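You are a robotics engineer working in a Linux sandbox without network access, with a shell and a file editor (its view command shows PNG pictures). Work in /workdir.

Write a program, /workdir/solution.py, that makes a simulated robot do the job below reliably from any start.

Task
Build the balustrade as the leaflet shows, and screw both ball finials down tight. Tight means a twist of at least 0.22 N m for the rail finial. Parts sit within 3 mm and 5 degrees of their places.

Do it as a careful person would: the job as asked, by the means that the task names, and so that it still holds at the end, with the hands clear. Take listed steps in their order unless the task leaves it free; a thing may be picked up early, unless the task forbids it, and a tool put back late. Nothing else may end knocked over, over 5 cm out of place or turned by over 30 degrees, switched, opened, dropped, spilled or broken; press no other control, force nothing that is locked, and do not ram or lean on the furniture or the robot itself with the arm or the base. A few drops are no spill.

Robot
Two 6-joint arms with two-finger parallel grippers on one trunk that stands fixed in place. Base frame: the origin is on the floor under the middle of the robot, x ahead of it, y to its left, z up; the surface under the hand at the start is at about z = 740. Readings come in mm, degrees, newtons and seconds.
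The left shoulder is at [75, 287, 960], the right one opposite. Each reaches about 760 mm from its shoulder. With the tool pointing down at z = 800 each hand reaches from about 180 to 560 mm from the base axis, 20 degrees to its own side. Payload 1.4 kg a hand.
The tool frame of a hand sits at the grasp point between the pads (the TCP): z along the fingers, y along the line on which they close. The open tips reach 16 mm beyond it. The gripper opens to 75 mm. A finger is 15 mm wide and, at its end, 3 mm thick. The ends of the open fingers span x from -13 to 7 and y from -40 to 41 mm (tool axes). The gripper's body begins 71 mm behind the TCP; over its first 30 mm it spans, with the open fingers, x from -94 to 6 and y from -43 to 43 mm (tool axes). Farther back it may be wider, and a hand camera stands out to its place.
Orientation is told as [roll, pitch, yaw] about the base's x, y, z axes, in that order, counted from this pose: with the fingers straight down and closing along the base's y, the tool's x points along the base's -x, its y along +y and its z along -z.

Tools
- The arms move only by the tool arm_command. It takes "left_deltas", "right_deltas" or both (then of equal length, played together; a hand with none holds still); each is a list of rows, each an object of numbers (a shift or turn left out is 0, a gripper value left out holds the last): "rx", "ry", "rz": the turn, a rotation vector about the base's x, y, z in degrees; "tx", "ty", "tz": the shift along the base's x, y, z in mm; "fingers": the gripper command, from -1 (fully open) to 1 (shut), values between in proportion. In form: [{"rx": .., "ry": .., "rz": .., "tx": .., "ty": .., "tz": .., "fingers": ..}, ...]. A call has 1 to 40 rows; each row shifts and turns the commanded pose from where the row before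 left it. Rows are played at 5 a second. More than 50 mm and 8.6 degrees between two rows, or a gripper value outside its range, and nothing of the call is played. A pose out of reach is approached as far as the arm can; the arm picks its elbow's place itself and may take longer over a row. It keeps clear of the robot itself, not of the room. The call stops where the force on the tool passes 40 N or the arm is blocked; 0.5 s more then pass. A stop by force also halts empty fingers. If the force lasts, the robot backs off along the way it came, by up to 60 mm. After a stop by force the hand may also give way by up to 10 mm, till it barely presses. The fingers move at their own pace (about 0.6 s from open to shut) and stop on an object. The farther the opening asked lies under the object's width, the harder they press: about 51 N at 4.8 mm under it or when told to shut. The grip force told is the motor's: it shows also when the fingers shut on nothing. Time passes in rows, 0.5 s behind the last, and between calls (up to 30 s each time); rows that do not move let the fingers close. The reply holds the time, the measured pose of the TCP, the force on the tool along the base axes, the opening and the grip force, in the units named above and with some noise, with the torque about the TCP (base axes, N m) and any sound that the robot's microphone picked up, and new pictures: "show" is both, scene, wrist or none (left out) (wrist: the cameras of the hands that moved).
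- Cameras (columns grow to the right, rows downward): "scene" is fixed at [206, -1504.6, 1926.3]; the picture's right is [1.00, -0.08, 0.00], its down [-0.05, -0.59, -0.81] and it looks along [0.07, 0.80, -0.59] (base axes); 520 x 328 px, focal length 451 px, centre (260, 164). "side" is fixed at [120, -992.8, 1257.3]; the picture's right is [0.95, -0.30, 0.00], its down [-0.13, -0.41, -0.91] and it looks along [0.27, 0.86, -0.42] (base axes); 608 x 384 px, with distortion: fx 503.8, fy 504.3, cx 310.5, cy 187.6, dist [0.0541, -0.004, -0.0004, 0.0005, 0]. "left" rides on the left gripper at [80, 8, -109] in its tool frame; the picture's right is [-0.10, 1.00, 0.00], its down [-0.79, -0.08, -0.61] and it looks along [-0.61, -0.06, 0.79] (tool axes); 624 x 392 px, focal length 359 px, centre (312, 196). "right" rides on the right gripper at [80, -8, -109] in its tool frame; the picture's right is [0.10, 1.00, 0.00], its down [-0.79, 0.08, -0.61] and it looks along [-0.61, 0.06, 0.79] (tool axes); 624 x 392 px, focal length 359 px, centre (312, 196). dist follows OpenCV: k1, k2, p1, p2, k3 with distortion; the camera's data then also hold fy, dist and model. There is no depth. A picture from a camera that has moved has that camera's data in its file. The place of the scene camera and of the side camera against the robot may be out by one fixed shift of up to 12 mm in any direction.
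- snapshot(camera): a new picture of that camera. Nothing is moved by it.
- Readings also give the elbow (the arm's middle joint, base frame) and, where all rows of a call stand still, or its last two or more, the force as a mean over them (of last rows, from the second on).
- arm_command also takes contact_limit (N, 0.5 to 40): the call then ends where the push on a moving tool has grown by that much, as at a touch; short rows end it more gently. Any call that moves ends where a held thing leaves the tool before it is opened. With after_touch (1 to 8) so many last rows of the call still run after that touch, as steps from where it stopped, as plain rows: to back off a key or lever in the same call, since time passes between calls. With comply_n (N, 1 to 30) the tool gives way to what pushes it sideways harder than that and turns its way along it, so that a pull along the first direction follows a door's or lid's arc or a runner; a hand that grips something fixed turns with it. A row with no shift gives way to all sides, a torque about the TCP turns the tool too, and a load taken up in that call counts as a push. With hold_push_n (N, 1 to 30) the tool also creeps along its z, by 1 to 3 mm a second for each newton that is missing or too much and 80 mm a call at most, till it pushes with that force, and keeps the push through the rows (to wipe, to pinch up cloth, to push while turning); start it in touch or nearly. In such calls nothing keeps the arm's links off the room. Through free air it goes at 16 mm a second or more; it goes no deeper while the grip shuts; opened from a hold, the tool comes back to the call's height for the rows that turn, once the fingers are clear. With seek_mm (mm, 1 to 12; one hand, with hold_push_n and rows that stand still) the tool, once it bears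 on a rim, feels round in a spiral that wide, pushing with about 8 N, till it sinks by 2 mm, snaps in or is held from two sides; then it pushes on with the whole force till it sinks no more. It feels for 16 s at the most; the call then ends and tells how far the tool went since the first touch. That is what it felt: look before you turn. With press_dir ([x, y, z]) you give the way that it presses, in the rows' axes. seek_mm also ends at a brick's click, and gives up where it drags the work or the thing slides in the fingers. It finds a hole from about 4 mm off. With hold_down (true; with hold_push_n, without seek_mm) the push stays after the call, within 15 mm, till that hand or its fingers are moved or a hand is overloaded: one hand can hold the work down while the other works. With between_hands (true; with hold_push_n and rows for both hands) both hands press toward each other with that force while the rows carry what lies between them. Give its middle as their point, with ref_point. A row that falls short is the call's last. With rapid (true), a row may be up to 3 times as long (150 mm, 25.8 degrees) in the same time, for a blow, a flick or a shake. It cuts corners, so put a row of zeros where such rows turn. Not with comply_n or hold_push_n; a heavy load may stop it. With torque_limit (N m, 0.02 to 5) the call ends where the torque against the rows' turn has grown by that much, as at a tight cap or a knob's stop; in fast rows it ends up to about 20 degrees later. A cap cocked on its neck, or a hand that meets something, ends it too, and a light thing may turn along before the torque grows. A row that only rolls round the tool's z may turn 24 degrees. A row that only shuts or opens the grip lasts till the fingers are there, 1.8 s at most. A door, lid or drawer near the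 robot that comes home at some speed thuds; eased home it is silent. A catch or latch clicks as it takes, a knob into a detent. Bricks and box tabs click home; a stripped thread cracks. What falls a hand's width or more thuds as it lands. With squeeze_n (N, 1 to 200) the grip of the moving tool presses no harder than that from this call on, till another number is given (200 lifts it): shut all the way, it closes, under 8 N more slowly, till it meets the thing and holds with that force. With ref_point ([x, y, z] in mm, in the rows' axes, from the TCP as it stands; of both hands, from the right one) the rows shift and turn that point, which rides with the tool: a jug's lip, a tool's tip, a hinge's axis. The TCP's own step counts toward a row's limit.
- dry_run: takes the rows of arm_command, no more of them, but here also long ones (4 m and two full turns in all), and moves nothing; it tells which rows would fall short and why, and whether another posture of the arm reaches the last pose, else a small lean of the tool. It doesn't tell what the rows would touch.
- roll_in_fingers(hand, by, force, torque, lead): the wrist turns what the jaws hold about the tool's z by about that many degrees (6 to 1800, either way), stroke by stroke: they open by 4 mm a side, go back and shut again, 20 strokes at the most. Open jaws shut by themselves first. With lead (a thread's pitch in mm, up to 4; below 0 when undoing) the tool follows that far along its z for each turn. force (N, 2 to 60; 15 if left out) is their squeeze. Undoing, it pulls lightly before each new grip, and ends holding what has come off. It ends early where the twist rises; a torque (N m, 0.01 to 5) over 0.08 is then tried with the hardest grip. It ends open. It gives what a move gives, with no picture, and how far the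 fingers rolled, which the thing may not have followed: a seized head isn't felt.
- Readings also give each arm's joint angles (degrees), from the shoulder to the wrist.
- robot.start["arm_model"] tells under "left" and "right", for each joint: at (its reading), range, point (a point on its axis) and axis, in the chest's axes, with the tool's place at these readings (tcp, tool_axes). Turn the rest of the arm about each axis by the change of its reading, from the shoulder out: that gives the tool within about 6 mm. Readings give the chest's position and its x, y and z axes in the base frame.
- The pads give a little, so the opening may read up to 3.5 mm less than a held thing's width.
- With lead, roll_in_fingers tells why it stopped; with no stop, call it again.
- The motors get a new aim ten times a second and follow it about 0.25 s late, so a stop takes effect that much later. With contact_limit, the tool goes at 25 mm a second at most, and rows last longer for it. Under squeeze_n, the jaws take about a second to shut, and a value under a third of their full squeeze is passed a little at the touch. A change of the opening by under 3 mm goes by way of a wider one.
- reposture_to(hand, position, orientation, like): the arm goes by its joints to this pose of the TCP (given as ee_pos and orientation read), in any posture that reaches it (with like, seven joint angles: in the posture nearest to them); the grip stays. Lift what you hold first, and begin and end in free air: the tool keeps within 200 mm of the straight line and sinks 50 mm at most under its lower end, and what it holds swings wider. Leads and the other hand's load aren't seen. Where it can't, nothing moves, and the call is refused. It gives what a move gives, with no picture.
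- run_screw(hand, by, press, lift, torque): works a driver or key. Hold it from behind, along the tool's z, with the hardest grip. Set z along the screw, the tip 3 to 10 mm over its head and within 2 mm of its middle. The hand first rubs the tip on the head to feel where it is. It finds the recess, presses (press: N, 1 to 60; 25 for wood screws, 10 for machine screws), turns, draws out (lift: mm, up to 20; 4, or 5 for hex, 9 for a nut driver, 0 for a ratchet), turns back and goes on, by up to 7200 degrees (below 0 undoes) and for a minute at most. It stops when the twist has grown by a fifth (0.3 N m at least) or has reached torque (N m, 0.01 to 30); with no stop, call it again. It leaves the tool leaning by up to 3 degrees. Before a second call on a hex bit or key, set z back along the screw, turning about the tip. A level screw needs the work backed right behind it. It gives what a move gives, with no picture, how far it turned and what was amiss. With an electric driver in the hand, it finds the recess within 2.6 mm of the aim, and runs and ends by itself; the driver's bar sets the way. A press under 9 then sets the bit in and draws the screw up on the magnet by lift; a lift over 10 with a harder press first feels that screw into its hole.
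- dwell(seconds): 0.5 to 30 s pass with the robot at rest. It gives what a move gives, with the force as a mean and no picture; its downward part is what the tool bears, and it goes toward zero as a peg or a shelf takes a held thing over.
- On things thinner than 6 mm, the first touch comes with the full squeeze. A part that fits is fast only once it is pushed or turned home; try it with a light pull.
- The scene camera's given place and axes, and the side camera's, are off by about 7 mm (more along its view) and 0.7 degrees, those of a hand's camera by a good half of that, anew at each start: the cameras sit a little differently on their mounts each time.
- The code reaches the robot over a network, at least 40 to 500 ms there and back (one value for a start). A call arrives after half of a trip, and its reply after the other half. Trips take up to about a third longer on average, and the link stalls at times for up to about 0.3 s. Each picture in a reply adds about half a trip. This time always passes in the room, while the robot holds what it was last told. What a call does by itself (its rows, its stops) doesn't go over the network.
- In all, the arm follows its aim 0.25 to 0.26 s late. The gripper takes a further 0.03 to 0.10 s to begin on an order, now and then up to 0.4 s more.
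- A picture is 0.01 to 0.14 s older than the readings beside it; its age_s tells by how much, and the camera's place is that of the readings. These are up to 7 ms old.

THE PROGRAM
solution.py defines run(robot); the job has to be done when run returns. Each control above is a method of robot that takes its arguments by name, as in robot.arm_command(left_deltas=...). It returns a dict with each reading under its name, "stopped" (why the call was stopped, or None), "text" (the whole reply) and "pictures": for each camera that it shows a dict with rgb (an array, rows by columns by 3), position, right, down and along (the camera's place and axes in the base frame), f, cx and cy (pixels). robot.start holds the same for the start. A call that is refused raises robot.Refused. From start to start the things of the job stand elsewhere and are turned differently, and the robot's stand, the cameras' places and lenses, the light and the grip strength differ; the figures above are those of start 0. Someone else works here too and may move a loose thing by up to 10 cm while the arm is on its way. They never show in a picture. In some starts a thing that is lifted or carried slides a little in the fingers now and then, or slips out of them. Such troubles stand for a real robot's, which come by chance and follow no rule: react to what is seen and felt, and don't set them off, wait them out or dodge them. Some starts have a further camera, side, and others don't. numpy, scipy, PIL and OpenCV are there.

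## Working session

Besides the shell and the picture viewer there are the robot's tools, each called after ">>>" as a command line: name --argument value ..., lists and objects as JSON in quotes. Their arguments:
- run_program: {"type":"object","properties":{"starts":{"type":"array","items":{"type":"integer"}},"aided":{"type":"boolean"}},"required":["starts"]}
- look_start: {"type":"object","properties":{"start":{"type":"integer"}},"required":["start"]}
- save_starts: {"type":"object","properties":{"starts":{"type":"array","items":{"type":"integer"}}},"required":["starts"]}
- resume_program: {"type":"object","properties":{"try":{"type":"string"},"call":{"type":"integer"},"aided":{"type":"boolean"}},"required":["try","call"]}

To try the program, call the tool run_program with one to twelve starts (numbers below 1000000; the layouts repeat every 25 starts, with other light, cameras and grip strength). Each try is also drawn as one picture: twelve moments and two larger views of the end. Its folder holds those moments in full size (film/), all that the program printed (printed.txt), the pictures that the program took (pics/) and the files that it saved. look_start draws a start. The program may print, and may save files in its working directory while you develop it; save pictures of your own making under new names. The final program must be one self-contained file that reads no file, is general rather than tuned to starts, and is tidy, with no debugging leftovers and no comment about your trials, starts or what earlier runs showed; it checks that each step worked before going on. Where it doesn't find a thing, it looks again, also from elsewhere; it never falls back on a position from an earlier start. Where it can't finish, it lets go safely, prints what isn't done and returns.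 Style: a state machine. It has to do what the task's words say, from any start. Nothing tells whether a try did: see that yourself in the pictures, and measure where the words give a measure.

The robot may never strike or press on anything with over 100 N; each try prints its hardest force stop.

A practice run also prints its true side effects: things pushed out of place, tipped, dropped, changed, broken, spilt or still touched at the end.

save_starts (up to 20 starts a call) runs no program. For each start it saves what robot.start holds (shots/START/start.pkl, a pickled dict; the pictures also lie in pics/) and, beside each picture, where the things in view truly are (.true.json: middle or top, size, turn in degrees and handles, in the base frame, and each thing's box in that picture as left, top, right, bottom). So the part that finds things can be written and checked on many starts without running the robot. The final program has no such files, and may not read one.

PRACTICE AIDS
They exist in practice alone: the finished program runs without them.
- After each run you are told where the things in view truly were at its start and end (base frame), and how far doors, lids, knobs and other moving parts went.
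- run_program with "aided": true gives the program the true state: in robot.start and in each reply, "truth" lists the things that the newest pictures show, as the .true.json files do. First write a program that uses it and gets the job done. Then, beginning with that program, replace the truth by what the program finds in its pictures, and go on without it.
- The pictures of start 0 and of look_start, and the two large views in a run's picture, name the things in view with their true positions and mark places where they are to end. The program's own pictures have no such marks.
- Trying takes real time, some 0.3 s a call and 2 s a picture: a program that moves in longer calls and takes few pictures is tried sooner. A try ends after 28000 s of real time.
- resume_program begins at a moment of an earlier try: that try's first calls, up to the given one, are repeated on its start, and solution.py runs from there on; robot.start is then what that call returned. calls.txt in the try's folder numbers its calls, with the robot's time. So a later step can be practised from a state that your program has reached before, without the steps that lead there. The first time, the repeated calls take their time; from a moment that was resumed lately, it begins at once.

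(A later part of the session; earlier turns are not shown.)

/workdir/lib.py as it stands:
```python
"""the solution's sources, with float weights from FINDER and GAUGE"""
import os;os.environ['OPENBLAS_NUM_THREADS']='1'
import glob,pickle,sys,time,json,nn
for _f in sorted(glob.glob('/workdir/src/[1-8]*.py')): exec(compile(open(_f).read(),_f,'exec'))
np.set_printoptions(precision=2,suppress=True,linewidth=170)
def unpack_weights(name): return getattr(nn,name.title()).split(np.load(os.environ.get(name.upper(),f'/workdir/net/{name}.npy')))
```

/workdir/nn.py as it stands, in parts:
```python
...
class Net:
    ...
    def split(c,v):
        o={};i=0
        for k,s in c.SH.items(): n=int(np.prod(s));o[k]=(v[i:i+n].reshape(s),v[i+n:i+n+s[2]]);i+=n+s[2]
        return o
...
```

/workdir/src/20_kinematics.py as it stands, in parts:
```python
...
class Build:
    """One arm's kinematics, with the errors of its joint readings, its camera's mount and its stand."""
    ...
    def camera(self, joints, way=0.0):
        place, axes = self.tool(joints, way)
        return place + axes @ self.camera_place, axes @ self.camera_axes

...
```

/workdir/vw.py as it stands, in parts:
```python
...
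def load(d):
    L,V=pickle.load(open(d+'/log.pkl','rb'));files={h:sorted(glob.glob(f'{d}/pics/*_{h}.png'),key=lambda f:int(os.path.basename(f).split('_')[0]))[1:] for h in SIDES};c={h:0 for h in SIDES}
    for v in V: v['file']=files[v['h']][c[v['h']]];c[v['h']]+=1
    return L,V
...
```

```bash
cd /workdir && cut -c1-260 runs/028_start433/dev.txt; echo; grep -h -B1 -A2 Trouble runs/028_start458/dev.txt | cut -c1-260; for s in 414 421 425 426 428; do echo == $s; grep -h Trouble runs/028_start$s/dev.txt | cut -c1-260; done
```

```text
148/56 PLACE_BASE tow right h112 L65 -1 [-39.  39.] [665.6  35.3 -24.6] -> [622.9  66.4 -28.6] F [-8.  6.] [-7. 12.  2.] F [-7.  4.] [2. 0. 2.] now [627.6  63.1 -28.1]
183/69 PLACE_BASE tow right h112 L85 1 [-18.   0.] [627.7  63.8 -28. ] -> [611.8  67.6 -30. ] F [-9.  2.] [0. 1. 2.] now [613.6  64.6 -29.7]
226/86 PLACE_BASE tow right h112 L80 1 [ -65. -113.] [613.7  64.9 -29.6] -> [591.5  -3.2 -58.2] F [-2. -5.] [ 3. -3.  3.] F [-2. -5.] [ 4. -5.  3.] F [-2. -6.] [ 3. -4.  3.] F [-3. -6.] [ 2. -1.  3.] F [-3. -6.] [1. 2. 3.] now [586.8   0.4 -56.1]
263/100 PLACE_BASE tow right h112 L65 -1 [17.  5.] [588.1   0.7 -56.1] -> [598.2   0.8 -60. ] F [ 6. -0.] [-3. -0. -2.] now [594.5   1.7 -58.6]
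303/117 PLACE_BASE tow right h112 L70 -1 [-5. 17.] [594.6   1.9 -58.9] -> [587.9  18.  -60. ] F [-4.  9.] [-13.  11.  -1.] F [-3.  7.] [-12.  11.  -1.] F [-2.  6.] [-11.  10.  -1.] F [-1.  5.] [-11.  10.  -1.] F [0. 4.] [-10.   9.  -1.] now [579.9  27.  -58.6]
348/132 PLACE_BASE tow left h112 L65 -1 [ 28. -16.] [580.1  27.2 -58.4] -> [600.8   7.2 -62.1] F [ 6. -6.] [-1. -1. -0.] F [ 6. -6.] [-1. -1. -1.] now [599.2   7.5 -61.9]
389/145 PICK bead R20 [ 487. -160.  756.] t0 REST e [-1.3  0.9  0.6] gap 37.7
404/152 SET_DOWN load [ 1.8 -0.1  6.4] e [-0.3  0.3  0.9] seen [0] rel 
454/173 PLACE_BASE tow right h112 L65 1 [-87. -23.] [599.    7.9 -61.7] -> [554.3  -1.6 -82.2] F [-5. -0.] [ 2. -3.  1.] F [-5. -1.] [ 3. -5.  1.] F [-6. -1.] [ 3. -6.  1.] F [-6. -1.] [ 2. -7.  1.] F [-6. -0.] [ 2. -7.  1.] F [-6.  1.] [ 1. -7.  1.] F [-7.  1
490/187 PLACE_BASE tow right h112 L65 -1 [-23.  23.] [556.1  -9.4 -81.3] -> [542.3  14.9 -77.2] F [-4.  8.] [-13.  15.   1.] F [-3.  6.] [-2.  4.  1.] now [541.1  14.9 -77.8]
525/201 PLACE_BASE tow right h112 L65 -1 [-23.  23.] [540.7  15.  -78. ] -> [526.1  39.7 -74.2] F [-5.  8.] [-8.  9. -0.] F [-4.  7.] [ 3. -1. -0.] now [528.8  33.2 -75.4]
565/219 PLACE_BASE tow right h112 L65 1 [13. 13.] [528.4  33.4 -75.5] -> [533.6  43.9 -71.9] F [3. 6.] [-2. -7. -1.] F [3. 7.] [-2. -6. -1.] F [4. 8.] [-2. -6. -1.] F [4. 8.] [-2. -6. -1.] F [4. 9.] [-1. -5. -1.] now [535.4  35.1 -73.2]
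603/234 PLACE_BASE tow right h112 L65 1 [-16.   9.] [534.9  35.1 -73.3] -> [525.4  45.7 -76.2] F [-5.  6.] [ 4. -4.  0.] F [-6.  7.] [ 3. -4.  0.] F [-6.  7.] [ 3. -4.  0.] now [527.1  34.9 -76.1]
636/247 PLACE_BASE tow right h112 L65 1 [-17.   5.] [527.6  35.9 -75.6] -> [518.   42.3 -79.2] F [-5.  4.] [ 2. -1. -1.] now [521.   36.2 -77.9]
678/261 PLACE_BASE tow left h112 L65 1 [-17.   5.] [521.1  36.2 -78.1] -> [511.7  42.3 -81.8] F [-5.  4.] [-1. -2. -1.] now [511.6  41.1 -81.7]
706/273 PICK cover L50 [383. 482. 749.] t0  e [-0.6  0.7  0.1] gap 48.2
732/284 FIT x125 drop60 load [ 1.2 -0.  10. ] e [-1.2  0.7  0.2] seen [0] entry true [-0.3  3.7] z183 t1 rel true [-0.7  0.7] z105 t1
744/287 CHECK look True 48.9 t0 true [-0.7  0.7] z49 t0 Step 2: the cover is in place.
782/301 PICK rod L65 [614. 253. 837.] t0 REST e [ 0.  -1.9  0.3] gap 10.9
816/311 SET_DOWN load [17.8 -0.1 14. ] e [-0.8 -1.5 -0.8] seen [0, 0] rel 
847/324 PICK rod L65 [620. 313. 837.] t0 REST e [-0.  -1.2  0.2] gap 10.9
881/334 SET_DOWN load [19.7 -0.2 15.3] e [ -1.4 -10.4   0.1] seen [0, 0] rel 
900/340 PICK cover L60 [678. 259. 756.] t18 REST Trouble: the cover is gone.
917/351 CHOOSE Trouble: there is no way to take the cover to its seat.
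941/360 CHOOSE Trouble: there is no way to take the cover to its seat.
958/367 CHOOSE Trouble: there is no way to take the cover to its seat.
979/378 CHOOSE Trouble: there is no way to take the cover to its seat.
997/386 CHOOSE Trouble: there is no way to take the cover to its seat.
1013/394 CHOOSE Trouble: there is no way to take the cover to its seat.
1032/406 CHOOSE Trouble: there is no way to take the cover to its seat.
1050/412 CHOOSE Trouble: there is no way to take the cover to its seat.
1068/421 FINISH Not done: step 2, the cover is not in place. Not done: step 3, the rod is not in place. Not done: step 3, the rod is not in place. Not done: step 3, the rod is not in place. Not done: step 4, the cup is not in place. Not done: step 4, the sleev

1152/444 FIT x60 drop0 load [38.8  0.  19.7] e [ 0.2 -0.2  0. ] seen [-1, 0] entry  rel true [-1.1 -1.1] z97 t1
1168/452 CHECK look False None true [-0.8 -0.2] z97 t0 Trouble: the rod is not seen to be in its seat.
1189/461 TAKE_STOCK Step 3: the rod is in place.
1215/472 PICK rod L-75 [401. 280. 762.] t89  e [-0.6  1.1 -0.6] gap 10.7
--
1289/499 PICK cup L45 [441. 393. 770.] t0  e [-3.1 -1.7  0.3] gap 36.1
1316/509 FIT x0 drop60 load [-0.6  0.   7. ] e [-4.2 -0.2  0.6] seen [0] entry true [2.8 4.3] z197 t0 WIGGLE 2 10.5 WIGGLE 3.5 10.4 WIGGLE 5 10.1 Trouble: the cup does not go in.
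1352/525 FIT x0 drop60 load [-1.2 -0.   7.8] e [-3.3  1.7  0.2] seen [0] entry true [0.9 5. ] z199 t1 rel true [-2.  3.] z113 t1
1355/527 CHECK look True 55.2 t0 true [-0.9  0.4] z55 t0 Step 4: the cup is in place.
--
1626/642 PICK bead R45 [ 486. -159.  757.] t0  e [-1.9 -0.1  0.6] gap 37.7
1655/653 FIT x-60 drop30 load [ 2.3 -0.1  9. ] e [-2.3 -1.2  0.5] seen [0] entry true [-2.2  3.6] z197 t0 WIGGLE 2 10.2 WIGGLE 3.5 10.7 WIGGLE 5 10.4 Trouble: the bead does not go in.
1692/670 FIT x-60 drop0 load [ 1.7 -0.1  9.7] e [-1.5  0.   0.1] seen [0] entry true [0.2 1.5] z195 t1 rel true [-0.2  0.6] z102 t0
1705/673 CHECK look True 102.6 t0 true [-0.2  0.6] z102 t0 Step 5: the bead is in place.
== 414
627/271 PICK bead R45 [703. -73. 757.] t9 REST Trouble: the fingers do not get round the bead.
1132/477 PICK rail L45 [580. 120. 764.] t0 REST e [ 0.3  0.6 -0.2] gap 35.7 Trouble: the left arm was held up: stopped in row 7 (left hand): the held thing left the tool; the commanded pose is now the measured one.
== 421
842/326 CHECK look False None true [-0.9  0.1] z97 t0 Trouble: the rod is not seen to be in its seat.
1583/656 FIT x-125 drop0 Trouble: the right arm was held up: stopped in row 1 (right hand): the held thing left the tool; the commanded pose is now the measured one.
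== 425
176/80 FIT x125 drop60 Trouble: the left arm was held up: stopped in row 9 (left hand): the held thing left the tool; the commanded pose is now the measured one.
== 426
133/53 PICK cover L0 [498. 196. 749.] t0 REST Trouble: the fingers do not get round the cover.
== 428
1314/500 FIT x125 drop0 Trouble: the right arm was held up: stopped in row 9 (right hand): the held thing left the tool; the commanded pose is now the measured one.
```

```bash
cd /workdir && cat vw.py; cat > /tmp/c.py <<'EOF'
import sys;sys.path.insert(0,'/workdir')
from lib import *
np.set_printoptions(precision=1,suppress=True,linewidth=170)
run,lo,hi=sys.argv[1].split(':');kind=sys.argv[2];L,V=pickle.load(open('runs/%s_start%s/log.pkl'%tuple(run.split('_')),'rb'))
for v in V:
    if int(lo)<=v['call']<=int(hi) and 'E' in v:
        c,R=Build(SIDES[v['h']],v['E'][int(v['h']=='right')]).camera(v['j'],v['way']);print(v['call'],v['state'],v['h'],c.round())
        for k,ray,d,b,ax,se,q in v['S']:
            if k in kind.split(','): print('    S',k,c+R@ray*d,'d%d q%.2f b%.3f'%(d,q,b),R@ax)
        for m in v['marks']:
            if m[0] in kind.split(','): print('    M',m[0],m[1],m[3],m[4],'cr%.1f'%m[5],'*' if m[6] else '',m[7])
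EOF
cp /tmp/c.py mk.py; python3 mk.py 028_432:155:203 tip
```

```text
"""vw.py run_start first last [scale] [state]: pictures with sightings (green), marks (red) and truth (blue)"""
from lib import *
def load(d):
    L,V=pickle.load(open(d+'/log.pkl','rb'));files={h:sorted(glob.glob(f'{d}/pics/*_{h}.png'),key=lambda f:int(os.path.basename(f).split('_')[0]))[1:] for h in SIDES};c={h:0 for h in SIDES}
    for v in V: v['file']=files[v['h']][c[v['h']]];c[v['h']]+=1
    return L,V
def draw(v,sc=.66,flip=True):
    im=(255*(cv2.imread(v['file'])/255)**.7).astype('B')[::-1,::-1].copy();c,R=Build(SIDES[v['h']],v['E'][int(v['h']=='right')]).camera(v['j'],v['way']);im=cv2.resize(im,None,fx=sc,fy=sc,interpolation=cv2.INTER_AREA)
    P=lambda q:tuple(np.int32(np.clip((-q[:2]/q[2]*359.4+[312,196])*sc,-999,1999)))
    for k,ray,d,b,ax,se,q in v['S']: cv2.circle(im,P(ray),int(SPANS[k]/d*359*sc),(0,255,0));cv2.putText(im,'%s%d'%(k[:3],9.9*q),P(ray),0,.35,(0,255,0))
    for k,car,val,p,ax,cr,seen,sg in v['marks']:
        q=(p-c)@R
        if k!='base' and q[2]>20: cv2.drawMarker(im,P(q),(0,255,255) if car else (0,0,255),1,7)
    for t in v['truth'] or []:
        q=(t['centre']-c)@R
        if q[2]>20: cv2.circle(im,P(q),2,(255,80,0),-1)
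    cv2.putText(im,'%s %d %s'%(v['file'].split('_start')[1].split('/')[0],v['call'],v['h']),(3,12),0,.4,(255,255,255));return im
def sheet(ims,cols=3,out='v/t.png'):
    while len(ims)%cols: ims.append(ims[0]*0)
    cv2.imwrite(out,np.vstack([np.hstack(ims[i:i+cols]) for i in range(0,len(ims),cols)]))
if __name__=='__main__':
    ims=[]
    for a in sys.argv[1:]:
        r,lo,hi=a.split(':');L,V=load(glob.glob('runs/'+r.replace('_','_start'))[0]);ims+=[draw(v,float(os.environ.get('SC',.66))) for v in V if int(lo)<=v['call']<=int(hi)]
    sheet(ims,int(os.environ.get('COLS',3)))
156 FIT left [371.  46. 933.]
    S tip [497.9  -1.2 961.6] d138 q1.00 b0.036 [-0.  0.  1.]
    S tip [509.5  61.7 918.4] d140 q1.00 b0.026 [ 0. -0.  1.]
    M tip None [501.   60.6 918.9] [ 0. -0.  1.] cr3.0 * [1.1 0.9 0.4]
    M tip None [500.9 120.5 919. ] [ 0. -0.  1.] cr1.5  [1.8 1.  1.3]
    M tip left [500.   -2.1 962.5] [-0.7  0.  -0.7] cr2.0 * [1.1 0.4 1. ]
    M tip left [498.1  -2.  798.6] [0.8 0.  0.6] cr1.0  [2.  0.9 2.5]
158 FIT right [ 429. -215.  826.]
    S tip [502.6  19.4 792.9] d247 q1.00 b0.065 [ 0. -0. -1.]
    S tip [499.5 120.1 918.7] d354 q0.80 b0.087 [-0.1 -0.1  1. ]
    S tip [505.2  78.2 777.2] d306 q0.76 b0.076 [ 0.   0.1 -1. ]
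    S tip [499.9 107.5 781.1] d333 q0.61 b0.086 [ 0.1  0.1 -1. ]
    S tip [499.2  54.5 916.5] d292 q0.52 b0.088 [-0. -0.  1.]
    M tip None [500.5  60.5 918.8] [ 0. -0.  1.] cr3.0 * [1.  0.8 0.4]
    M tip None [499.9 120.5 919. ] [ 0. -0.  1.] cr2.3 * [1.2 0.9 0.8]
    M tip left [499.1  -2.3 960.6] [-0.7  0.  -0.7] cr2.0  [1.  0.4 0.9]
    M tip left [496.   -1.8 796.6] [ 0.8 -0.   0.6] cr2.0 * [0.9 0.9 1.1]
    M tip None [505.2  78.2 777.2] [ 0.   0.1 -1. ] cr0.8 * [ 5.8 21.6  3.8]
    M tip None [499.9 107.5 781.1] [ 0.1  0.1 -1. ] cr0.6 * [ 6.  26.   3.9]
167 CHECK left [ 366.   27. 1023.]
    S tip [505.9  62.5 914.9] d180 q1.00 b0.022 [-0. -0.  1.]
    S tip [504.6   0.2 915.8] d177 q0.99 b0.023 [ 0. -0.  1.]
    S tip [509.6 127.1 912.2] d207 q0.99 b0.030 [0. 0. 1.]
    M tip None [501.1  61.2 918.8] [ 0. -0.  1.] cr3.0 * [1.1 1.  0.4]
    M tip None [500.9 121.1 918.8] [ 0. -0.  1.] cr3.0 * [1.2 1.  0.7]
    M tip None [505.3  78.2 777.2] [ 0.   0.1 -1. ] cr0.8  [ 5.8 21.6  3.8]
    M tip None [500.  107.6 781.1] [ 0.1  0.1 -1. ] cr0.6  [ 6.  26.   3.9]
    M tip None [500.8   0.9 918.7] [ 0. -0.  1.] cr1.5 * [1.7 1.  1.2]
169 CHECK left [354. -33. 996.]
    S tip [501.7 122.  919. ] d227 q1.00 b0.024 [ 0. -0.  1.]
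    S tip [506.7  64.8 916. ] d198 q1.00 b0.024 [ 0. -0.  1.]
    S tip [503.3   1.1 918.2] d171 q1.00 b0.024 [0.1 0.  1. ]
    M tip None [501.2  61.  919. ] [ 0. -0.  1.] cr3.0 * [0.9 0.9 0.3]
    M tip None [500.7 120.7 919.4] [ 0. -0.  1.] cr3.0 * [1.  1.  0.5]
    M tip None [505.4  78.1 777.3] [ 0.   0.1 -1. ] cr0.8  [ 5.8 21.6  3.8]
    M tip None [500.1 107.5 781.2] [ 0.1  0.1 -1. ] cr0.6  [ 6.  26.   3.9]
    M tip None [501.    0.7 919.1] [ 0.1 -0.   1. ] cr2.5 * [1.3 0.9 0.8]
171 CHECK left [ 411.  108. 1010.]
    S tip [509.1 -10.6 909.9] d183 q1.00 b0.028 [ 0. -0.  1.]
    S tip [502.4  59.7 916.8] d139 q0.99 b0.023 [-0.  0.  1.]
    M tip None [500.6  60.8 918.9] [ 0. -0.  1.] cr3.0 * [0.8 0.8 0.3]
    M tip None [500.3 120.5 919.3] [ 0. -0.  1.] cr3.0  [1.  0.9 0.5]
    M tip None [505.3  78.1 777.3] [ 0.   0.1 -1. ] cr0.8  [ 5.8 21.6  3.8]
    M tip None [500.  107.5 781.2] [ 0.1  0.1 -1. ] cr0.6  [ 6.  26.   3.9]
    M tip None [500.3   0.5 919.2] [ 0. -0.  1.] cr3.0 * [1.  0.8 0.5]
173 CHECK left [ 478.   55. 1075.]
    S tip [501.   -0.5 914.3] d171 q1.00 b0.049 [-0. -0.  1.]
    S tip [501.1  61.2 906. ] d170 q0.83 b0.038 [0.1 0.  1. ]
    M tip None [500.1  60.7 919. ] [ 0. -0.  1.] cr3.0 * [0.7 0.7 0.3]
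    M tip None [500.1 120.5 919.3] [ 0. -0.  1.] cr3.0  [0.9 0.8 0.5]
    M tip None [505.3  78.1 777.3] [ 0.   0.1 -1. ] cr0.8  [ 5.8 21.6  3.8]
    M tip None [500.  107.4 781.2] [ 0.1  0.1 -1. ] cr0.6  [ 5.9 26.   3.9]
    M tip None [500.2   0.5 919.1] [ 0. -0.  1.] cr3.0 * [0.8 0.7 0.5]
177 CHOOSE left [ 476.   56. 1077.]
    S tip [500.4   0.5 918.5] d169 q1.00 b0.044 [-0.  0.  1.]
    S tip [504.8  61.1 886.5] d192 q0.87 b0.045 [0. 0. 1.]
    M tip None [500.   60.6 919. ] [ 0. -0.  1.] cr3.0 * [0.7 0.7 0.3]
    M tip None [499.9 120.3 919.3] [ 0. -0.  1.] cr3.0  [0.9 0.8 0.5]
    M tip None [505.3  78.1 777.3] [ 0.   0.1 -1. ] cr0.8  [ 5.8 21.6  3.8]
    M tip None [500.  107.4 781.2] [ 0.1  0.1 -1. ] cr0.6  [ 5.9 26.   3.9]
    M tip None [500.2   0.5 919.1] [ 0. -0.  1.] cr3.0 * [0.7 0.7 0.5]
179 CHOOSE left [437. 118. 991.]
    M tip None [500.   60.7 919. ] [ 0. -0.  1.] cr3.0  [0.7 0.7 0.3]
    M tip None [499.9 120.4 919.3] [ 0. -0.  1.] cr3.0  [0.9 0.8 0.5]
    M tip None [505.3  78.1 777.3] [ 0.   0.1 -1. ] cr0.8  [ 5.8 21.6  3.8]
    M tip None [500.  107.4 781.2] [ 0.1  0.1 -1. ] cr0.6  [ 5.9 26.   3.9]
    M tip None [500.2   0.6 919.1] [ 0. -0.  1.] cr3.0  [0.7 0.7 0.5]
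181 CHOOSE left [ 369.   -5. 1023.]
    S tip [502.4   0.5 917.5] d170 q1.00 b0.023 [ 0. -0.  1.]
    S tip [509.4  65.6 911.7] d192 q0.99 b0.023 [-0. -0.  1.]
    S tip [508.2 128.2 912.9] d222 q0.99 b0.025 [-0.  0.  1.]
    M tip None [500.   60.8 919. ] [ 0. -0.  1.] cr3.0 * [0.7 0.7 0.3]
    M tip None [500.1 120.6 919.2] [ 0. -0.  1.] cr3.0 * [0.8 0.8 0.5]
    M tip None [505.3  78.1 777.3] [ 0.   0.1 -1. ] cr-0.2  [ 5.8 21.6  3.8]
    M tip None [500.  107.4 781.2] [ 0.1  0.1 -1. ] cr0.6  [ 5.9 26.   3.9]
    M tip None [500.3   0.6 919.1] [ 0. -0.  1.] cr3.0 * [0.7 0.7 0.4]
183 CHOOSE left [309.  92. 891.]
    M tip None [500.1  60.8 919. ] [ 0. -0.  1.] cr3.0  [0.7 0.7 0.3]
    M tip None [500.1 120.6 919.2] [ 0. -0.  1.] cr3.0  [0.8 0.8 0.5]
    M tip None [505.4  78.2 777.4] [ 0.   0.1 -1. ] cr-0.2  [ 5.8 21.6  3.8]
    M tip None [500.  107.5 781.3] [ 0.1  0.1 -1. ] cr0.6  [ 5.9 26.   3.9]
    M tip None [500.4   0.6 919.1] [ 0. -0.  1.] cr3.0  [0.7 0.7 0.4]
185 CHOOSE left [ 412.  101. 1022.]
    S tip [506.4  -6.4 911.5] d180 q1.00 b0.025 [ 0. -0.  1.]
    S tip [524.3  47.5 890.6] d180 q0.93 b0.068 [ 0.2 -0.1  1. ]
    M tip None [500.   60.8 919. ] [ 0. -0.  1.] cr3.0 * [0.7 0.6 0.4]
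    M tip None [500.1 120.5 919.2] [ 0. -0.  1.] cr3.0  [0.8 0.8 0.5]
    M tip None [505.4  78.2 777.4] [ 0.   0.1 -1. ] cr-1.2  [ 5.8 21.6  3.8]
    M tip None [500.  107.5 781.3] [ 0.1  0.1 -1. ] cr0.6  [ 5.9 26.   3.9]
    M tip None [500.4   0.6 918.9] [ 0. -0.  1.] cr3.0 * [0.7 0.6 0.4]
187 CHOOSE left [437. 122. 990.]
    M tip None [500.   60.8 919. ] [ 0. -0.  1.] cr3.0  [0.7 0.6 0.4]
    M tip None [500.1 120.5 919.2] [ 0. -0.  1.] cr3.0  [0.8 0.8 0.5]
    M tip None [505.3  78.2 777.4] [ 0.   0.1 -1. ] cr-1.2  [ 5.8 21.6  3.8]
    M tip None [500.  107.5 781.3] [ 0.1  0.1 -1. ] cr0.6  [ 5.9 26.   3.9]
    M tip None [500.3   0.6 918.9] [ 0. -0.  1.] cr3.0  [0.7 0.7 0.4]
189 CHOOSE left [ 474.   54. 1077.]
    S tip [500.3   0.7 917.4] d170 q1.00 b0.044 [-0.  0.  1.]
    S tip [504.7  62.3 884.8] d194 q0.79 b0.038 [0.1 0.  1. ]
    M tip None [499.9  60.8 919. ] [ 0. -0.  1.] cr3.0 * [0.7 0.6 0.4]
    M tip None [500.1 120.5 919.2] [ 0. -0.  1.] cr3.0  [0.8 0.8 0.5]
    M tip None [505.4  78.2 777.4] [ 0.   0.1 -1. ] cr-2.2  [ 5.8 21.6  3.8]
    M tip None [500.1 107.5 781.2] [ 0.1  0.1 -1. ] cr0.6  [ 6.  26.   3.9]
    M tip None [500.3   0.6 918.9] [ 0. -0.  1.] cr3.0 * [0.7 0.6 0.4]
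191 CHOOSE left [461. 146. 990.]
    S tip [510.3 113.9 897.4] d109 q0.58 b0.062 [ 0. -0.  1.]
    M tip None [500.   60.7 919. ] [ 0. -0.  1.] cr3.0  [0.7 0.6 0.4]
    M tip None [500.1 120.5 919.1] [ 0. -0.  1.] cr3.0 * [0.8 0.7 0.5]
    M tip None [505.4  78.2 777.4] [ 0.   0.1 -1. ] cr-2.2  [ 5.8 21.6  3.8]
    M tip None [500.  107.5 781.3] [ 0.1  0.1 -1. ] cr0.6  [ 6.  26.   3.9]
    M tip None [500.3   0.6 918.8] [ 0. -0.  1.] cr3.0  [0.7 0.6 0.4]
193 CHOOSE left [ 495.  146. 1005.]
    S tip [500.1  -8.8 913.3] d180 q0.98 b0.045 [-0.  0.  1.]
    M tip None [499.9  60.7 919. ] [ 0. -0.  1.] cr3.0  [0.7 0.6 0.4]
    M tip None [500.1 120.5 919.1] [ 0. -0.  1.] cr3.0  [0.8 0.7 0.5]
    M tip None [505.3  78.2 777.4] [ 0.   0.1 -1. ] cr-3.2  [ 5.8 21.6  3.8]
    M tip None [500.  107.5 781.3] [ 0.1  0.1 -1. ] cr0.6  [ 6.  26.   3.9]
    M tip None [500.2   0.5 918.9] [ 0. -0.  1.] cr3.0 * [0.6 0.6 0.4]
195 CHOOSE left [594. 281. 831.]
    S tip [510.1  82.9 783.7] d219 q0.81 b0.053 [-0. -0. -1.]
    S tip [501.9   4.  780.2] d295 q0.50 b0.071 [-0.  -0.2 -1. ]
    S tip [503.2 125.4 780.2] d187 q0.41 b0.053 [-0.  -0.1 -1. ]
    M tip None [499.9  60.6 919. ] [ 0. -0.  1.] cr3.0  [0.7 0.7 0.4]
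    M tip None [500.1 120.4 919.1] [ 0. -0.  1.] cr3.0  [0.8 0.7 0.5]
    M tip None [502.8  66.6 779.7] [-0.  0. -1.] cr-2.4 * [1.6 3.7 0.9]
    M tip None [502.9 124.2 779.6] [ 0.  0. -1.] cr1.0 * [1.6 3.  0.9]
    M tip None [500.2   0.5 918.9] [ 0. -0.  1.] cr3.0  [0.7 0.6 0.4]
    M tip None [502.    4.1 780.2] [-0.  -0.2 -1. ] cr0.5 * [ 6.6 19.5  3.8]
197 PICK left [ 417.  105. 1018.]
    S tip [506.1  -7.6 912. ] d178 q1.00 b0.026 [-0.  0.  1.]
    M tip None [499.9  60.6 919. ] [ 0. -0.  1.] cr3.0  [0.7 0.7 0.4]
    M tip None [500.1 120.4 919.1] [ 0. -0.  1.] cr3.0  [0.8 0.8 0.5]
    M tip None [502.8  66.6 779.7] [-0.  0. -1.] cr-2.4  [1.6 3.7 0.9]
    M tip None [502.8 124.2 779.6] [ 0.  0. -1.] cr1.0  [1.6 3.  0.9]
    M tip None [500.2   0.3 918.9] [ 0. -0.  1.] cr3.0 * [0.6 0.6 0.4]
    M tip None [501.9   4.  780.2] [-0.  -0.2 -1. ] cr0.5  [ 6.6 19.5  3.8]
```

```bash
cd /workdir && python3 mk.py 028_421:320:326 tip | tail -22; python3 mk.py 028_458:446:452 tip | tail -14; python3 mk.py 028_433:305:340 tip,cover | cut -c1-120
```

```text
    M tip None [512.4 113.5 919.3] [ 0. -0.  1.] cr3.0  [0.9 0.8 0.4]
    M tip None [541.3 151.3 748.8] [-0.2 -0.1  1. ] cr0.6  [ 8.2 22.3  7.4]
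    M tip None [509.   54.  919.2] [ 0. -0.  1.] cr3.0  [1.  0.9 0.4]
    M tip None [499.9  75.7 805.1] [-0.1 -0.3 -0.9] cr0.9  [ 5.3 14.7 11.6]
    M tip None [517.1 172.9 918.9] [ 0. -0.  1.] cr2.5 * [1.1 0.7 1. ]
324 CHECK left [ 393.  103. 1014.]
    S tip [526.9 177.3 911.7] d184 q0.99 b0.024 [-0. -0.  1.]
    S tip [528.9 114.9 903.8] d175 q0.88 b0.056 [0. 0. 1.]
    M tip None [ 748.1 -464.3  702.8] [ 0.4 -0.9 -0.1] cr0.7  [26.3  2.9  9.5]
    M tip None [512.4 113.3 919.2] [ 0. -0.  1.] cr3.0 * [0.9 0.7 0.4]
    M tip None [541.3 151.3 748.8] [-0.2 -0.1  1. ] cr0.6  [ 8.2 22.3  7.4]
    M tip None [508.9  53.9 919.2] [ 0. -0.  1.] cr3.0  [1.  0.8 0.4]
    M tip None [499.9  75.7 805.1] [-0.1 -0.3 -0.9] cr0.9  [ 5.3 14.7 11.6]
    M tip None [518.1 172.6 918.3] [ 0. -0.  1.] cr3.0 * [0.9 0.7 0.7]
326 CHECK left [ 451.  184. 1076.]
    S tip [517.3 172.8 920.3] d169 q1.00 b0.025 [ 0.1 -0.   1. ]
    M tip None [ 748.1 -464.3  702.8] [ 0.4 -0.9 -0.1] cr0.7  [26.3  2.9  9.5]
    M tip None [512.3 113.3 919.2] [ 0. -0.  1.] cr3.0  [0.9 0.7 0.4]
    M tip None [541.2 151.3 748.8] [-0.2 -0.1  1. ] cr0.6  [ 8.2 22.3  7.4]
    M tip None [508.8  53.8 919.2] [ 0. -0.  1.] cr3.0  [1.  0.8 0.4]
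    M tip None [499.8  75.8 805.1] [-0.1 -0.3 -0.9] cr0.9  [ 5.3 14.7 11.6]
    M tip None [518.1 172.6 918.2] [ 0. -0.  1.] cr3.0 * [0.8 0.6 0.7]
    S tip [559.2 -18.  918.3] d173 q1.00 b0.021 [-0. -0.  1.]
    M tip None [400. 362. 761.] [0. 1. 0.] cr0.5  [2. 2. 2.]
    M tip None [400. 198. 761.] [-0. -1. -0.] cr0.5  [2. 2. 2.]
    M tip None [532.   36.2 919.1] [-0.  0.  1.] cr3.0  [1.  0.8 0.5]
    M tip None [532.8  46.4 778. ] [ 0.1  0.  -1. ] cr0.6  [ 1.3 16.9  3. ]
    M tip None [553.8 -19.4 919.3] [ 0. -0.  1.] cr3.0 * [1.1 0.8 0.5]
452 CHECK left [446.  92. 986.]
    S tip [558.5 -24.5 915.8] d176 q1.00 b0.063 [ 0. -0.  1.]
    S tip [545.5  27.8 907.8] d141 q0.99 b0.027 [-0.  0.  1.]
    M tip None [400. 362. 761.] [0. 1. 0.] cr0.5  [2. 2. 2.]
    M tip None [400. 198. 761.] [-0. -1. -0.] cr0.5  [2. 2. 2.]
    M tip None [532.2  36.3 918.9] [-0.  0.  1.] cr3.0 * [0.9 0.8 0.4]
    M tip None [532.8  46.4 778. ] [ 0.1  0.  -1. ] cr0.6  [ 1.3 16.9  3.1]
    M tip None [553.8 -19.3 919.3] [ 0. -0.  1.] cr3.0 * [1.  0.8 0.4]
305 SET_DOWN right [265.  19. 815.]
    S tip [412.2 209.3 802.3] d240 q1.00 b0.053 [ 0.1 -1.   0. ]
    S tip [425.1 422.4 796.9] d434 q0.92 b0.073 [-0.7  0.7  0. ]
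    M cover None [677.7 258.5 756. ] [ 0.3 -0.   0.9] cr3.0  [0.9 0.9 0.6]
    M tip None [625.3 372.5 919.2] [0. 0. 1.] cr3.0  [1.  0.9 0.4]
    M tip None [619.9 313.2 919.2] [0. 0. 1.] cr3.0  [1.  0.8 0.4]
    M tip None [518.  185.  833.1] [0.  0.1 1. ] cr1.0  [ 3.5 22.9 13. ]
    M cover None [529.  -81.9 788.9] [-0. -0.  1.] cr1.5  [1.9 1.  1.2]
    M tip left [402.  196.9 803.3] [-0.9  0.1 -0.4] cr2.5 * [0.9 0.5 0.8]
    M tip left [401.2 361.1 799.8] [ 0.9 -0.3  0.4] cr1.9 * [0.9 0.7 1.1]
313 CHOOSE left [509. 310. 898.]
    S cover [528.4 -70.9 791. ] d396 q1.00 b0.040 [-0.  -0.1  1. ]
    S cover [680.1 258.5 754. ] d229 q1.00 b0.024 [ 0.3 -0.   1. ]
    M cover None [677.9 258.8 755.8] [ 0.3 -0.   0.9] cr3.0 * [0.9 0.9 0.5]
    M tip None [625.3 372.5 919.2] [0. 0. 1.] cr3.0  [1.  0.9 0.4]
    M tip None [619.9 313.2 919.2] [0. 0. 1.] cr3.0  [1.  0.8 0.4]
    M tip None [518.  185.  833.1] [0.  0.1 1. ] cr1.0  [ 3.5 22.9 13. ]
    M cover None [529.1 -81.8 788.5] [-0. -0.  1.] cr2.5 * [1.2 0.9 0.7]
    M tip None [400. 198. 761.] [ 0. -1. -0.] cr0.5  [2. 2. 2.]
    M tip None [400. 362. 761.] [-0.  1.  0.] cr0.5  [2. 2. 2.]
315 CHOOSE left [502. 275. 902.]
    S cover [683.3 257.8 751.9] d235 q1.00 b0.025 [ 0.3 -0.   1. ]
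    M cover None [677.9 258.7 755.9] [ 0.3 -0.   0.9] cr3.0 * [0.9 0.9 0.5]
    M tip None [625.4 372.5 919.2] [0. 0. 1.] cr3.0  [1.  0.9 0.4]
    M tip None [619.9 313.2 919.2] [0. 0. 1.] cr3.0  [1.  0.8 0.4]
    M tip None [518.  185.  833.1] [0.  0.1 1. ] cr1.0  [ 3.5 22.9 13. ]
    M cover None [529.1 -81.8 788.5] [-0. -0.  1.] cr2.5  [1.2 0.9 0.7]
    M tip None [400. 198. 761.] [ 0. -1. -0.] cr0.5  [2. 2. 2.]
    M tip None [400. 362. 761.] [-0.  1.  0.] cr0.5  [2. 2. 2.]
317 PICK left [ 446.  345. 1062.]
    S tip [626.2 312.9 914.1] d235 q0.99 b0.025 [ 0.1 -0.   1. ]
    S tip [631.4 374.9 914.5] d238 q0.99 b0.024 [0. 0. 1.]
    S cover [674.2 259.8 760.7] d387 q0.99 b0.020 [ 0.3 -0.1  0.9]
    S cover [517.5  26.9 860.7] d383 q0.35 b0.087 [ 0.  -0.2  1. ]
    M cover None [677.9 258.5 755.9] [ 0.3 -0.   0.9] cr3.0 * [0.9 0.8 0.5]
    M tip None [625.7 373.5 919. ] [0. 0. 1.] cr3.0 * [1.  0.8 0.4]
    M tip None [620.2 313.7 919.1] [0. 0. 1.] cr3.0 * [0.9 0.8 0.4]
    M tip None [518.  185.  833.1] [0.  0.1 1. ] cr1.0  [ 3.5 22.9 13. ]
    M cover None [529.2 -82.1 788.4] [-0. -0.  1.] cr2.8 * [1.1 0.9 0.7]
    M tip None [400. 198. 761.] [ 0. -1. -0.] cr0.5  [2. 2. 2.]
    M tip None [400. 362. 761.] [-0.  1.  0.] cr0.5  [2. 2. 2.]
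319 PICK left [489. 271. 921.]
    S tip [617.3 312.9 919.3] d135 q1.00 b0.026 [-0. -0.  1.]
    S tip [628.3 376.2 918.9] d174 q1.00 b0.026 [-0. -0.  1.]
    M cover None [677.8 258.6 755.9] [ 0.3 -0.   0.9] cr3.0  [0.9 0.8 0.5]
    M tip None [625.5 373.7 919. ] [0. 0. 1.] cr3.0 * [1.  0.8 0.4]
    M tip None [620.  313.8 919.2] [ 0. -0.  1.] cr3.0 * [0.9 0.7 0.4]
    M tip None [517.9 185.  833.1] [0.  0.1 1. ] cr1.0  [ 3.5 22.9 13. ]
    M cover None [529.2 -82.  788.4] [-0. -0.  1.] cr2.8  [1.1 0.9 0.7]
    M tip None [400. 198. 761.] [ 0. -1. -0.] cr0.5  [2. 2. 2.]
    M tip None [400. 362. 761.] [-0.  1.  0.] cr0.5  [2. 2. 2.]
326 SET_DOWN left [415. 281. 942.]
    S tip [400.9 207.1 800.2] d160 q1.00 b0.054 [-0.1 -1.   0.1]
    M cover None [677.7 258.6 755.9] [ 0.3 -0.   0.9] cr3.0  [0.9 0.8 0.5]
    M tip None [625.4 373.8 919.1] [0. 0. 1.] cr3.0  [1.  0.8 0.4]
    M tip None [517.9 185.1 833.1] [0.  0.1 1. ] cr1.0  [ 3.6 22.9 13. ]
    M cover None [529.2 -82.  788.4] [-0. -0.  1.] cr2.8  [1.1 0.9 0.7]
    M tip None [400. 198. 761.] [ 0. -1. -0.] cr0.5  [2. 2. 2.]
    M tip None [400. 362. 761.] [-0.  1.  0.] cr0.5  [2. 2. 2.]
    M tip left [401.8 196.8 803.4] [-0.9  0.  -0.4] cr1.0  [1.2 0.6 1.7]
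    M tip left [402.4 360.8 802.7] [ 0.9 -0.   0.4] cr1.0  [1.5 0.8 2.5]
328 SET_DOWN right [268.  19. 817.]
    S tip [416.8 223.4 802. ] d253 q0.99 b0.058 [-0.2 -1.   0. ]
    S tip [404.2 203.6 760. ] d236 q0.96 b0.050 [ 0.3 -0.9 -0.1]
    S tip [422.5 417.  752. ] d432 q0.91 b0.075 [-0.1  1.   0. ]
    S tip [403.6 373.7 799.1] d380 q0.67 b0.103 [-0.6  0.8  0. ]
    M cover None [677.6 258.7 755.9] [ 0.3 -0.   0.9] cr3.0  [0.9 0.8 0.5]
    M tip None [625.3 373.9 919.1] [0. 0. 1.] cr3.0  [1.  0.8 0.4]
    M tip None [517.8 185.  833.1] [0.  0.1 1. ] cr1.0  [ 3.5 22.9 13. ]
    M cover None [529.1 -82.  788.4] [-0. -0.  1.] cr2.8  [1.1 0.9 0.7]
    M tip None [400.2 198.2 761.6] [ 0.2 -1.  -0.1] cr1.5 * [1.4 1.7 0.9]
    M tip None [400.9 362.  761. ] [-0.  1.  0.] cr1.4 * [1.3 1.9 1. ]
    M tip left [402.1 199.2 803.9] [-0.9 -0.1 -0.4] cr2.0 * [0.9 0.5 1. ]
    M tip left [401.8 363.1 800.4] [ 0.9 -0.1  0.4] cr1.7 * [1.1 0.7 1.3]
336 CHOOSE left [505. 366. 859.]
    S cover [668.7 263.1 760.6] d217 q1.00 b0.047 [ 0.3 -0.   0.9]
    M cover None [677.5 258.6 755.9] [ 0.3 -0.   0.9] cr3.0 * [0.9 0.8 0.5]
    M tip None [625.3 373.8 919.1] [0. 0. 1.] cr3.0  [1.  0.8 0.4]
    M tip None [517.8 185.  833.1] [0.  0.1 1. ] cr1.0  [ 3.5 22.9 13. ]
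    M cover None [529.1 -82.  788.4] [-0. -0.  1.] cr2.8  [1.1 0.9 0.8]
    M tip None [400.2 198.2 761.6] [ 0.2 -1.  -0.1] cr1.5  [1.4 1.7 0.9]
    M tip None [400.9 361.9 761. ] [-0.  1.  0.] cr1.4  [1.3 1.9 1. ]
    M tip None [400. 198. 761.] [ 0. -1. -0.] cr0.5  [2. 2. 2.]
    M tip None [400. 362. 761.] [-0.  1.  0.] cr0.5  [2. 2. 2.]
338 CHOOSE left [516. 119. 836.]
    S cover [709.4 283.1 740.8] d270 q1.00 b0.034 [ 0.3 -0.   1. ]
    M cover None [677.7 258.6 755.9] [ 0.3 -0.   0.9] cr3.0 * [0.9 0.8 0.5]
    M tip None [625.3 373.8 919.1] [0. 0. 1.] cr3.0  [1.  0.8 0.4]
    M tip None [517.8 185.  833.1] [0.  0.1 1. ] cr1.0  [ 3.5 22.9 13. ]
    M cover None [529.1 -82.  788.4] [-0. -0.  1.] cr2.8  [1.1 0.9 0.8]
    M tip None [400.2 198.2 761.6] [ 0.2 -1.  -0.1] cr1.5  [1.4 1.7 0.9]
    M tip None [400.9 361.9 761. ] [-0.  1.  0.] cr1.4  [1.3 1.9 1. ]
    M tip None [400. 198. 761.] [ 0. -1. -0.] cr0.5  [2. 2. 2.]
    M tip None [400. 362. 761.] [-0.  1.  0.] cr0.5  [2. 2. 2.]
340 PICK left [542. 286. 834.]
    S cover [685.3 170.5 746.3] d203 q1.00 b0.021 [-0. -0.  1.]
    M cover None [677.7 258.6 755.9] [ 0.3 -0.   0.9] cr1.4  [0.9 0.8 0.5]
    M tip None [625.3 373.8 919.1] [0. 0. 1.] cr3.0  [1.  0.8 0.4]
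    M tip None [517.8 185.  833.1] [0.  0.1 1. ] cr1.0  [ 3.5 22.9 13. ]
    M cover None [529.1 -82.  788.4] [-0. -0.  1.] cr2.8  [1.1 0.9 0.8]
    M tip None [400.2 198.2 761.6] [ 0.2 -1.  -0.1] cr1.5  [1.4 1.7 1. ]
    M tip None [400.9 361.9 761. ] [-0.  1.  0.] cr1.4  [1.3 1.9 1. ]
    M tip None [400. 198. 761.] [ 0. -1. -0.] cr0.5  [2. 2. 2.]
    M tip None [400. 362. 761.] [-0.  1.  0.] cr0.5  [2. 2. 2.]
    M cover None [685.3 170.5 746.3] [-0. -0.  1.] cr1.0 * [4.8 4.  3.1]
```

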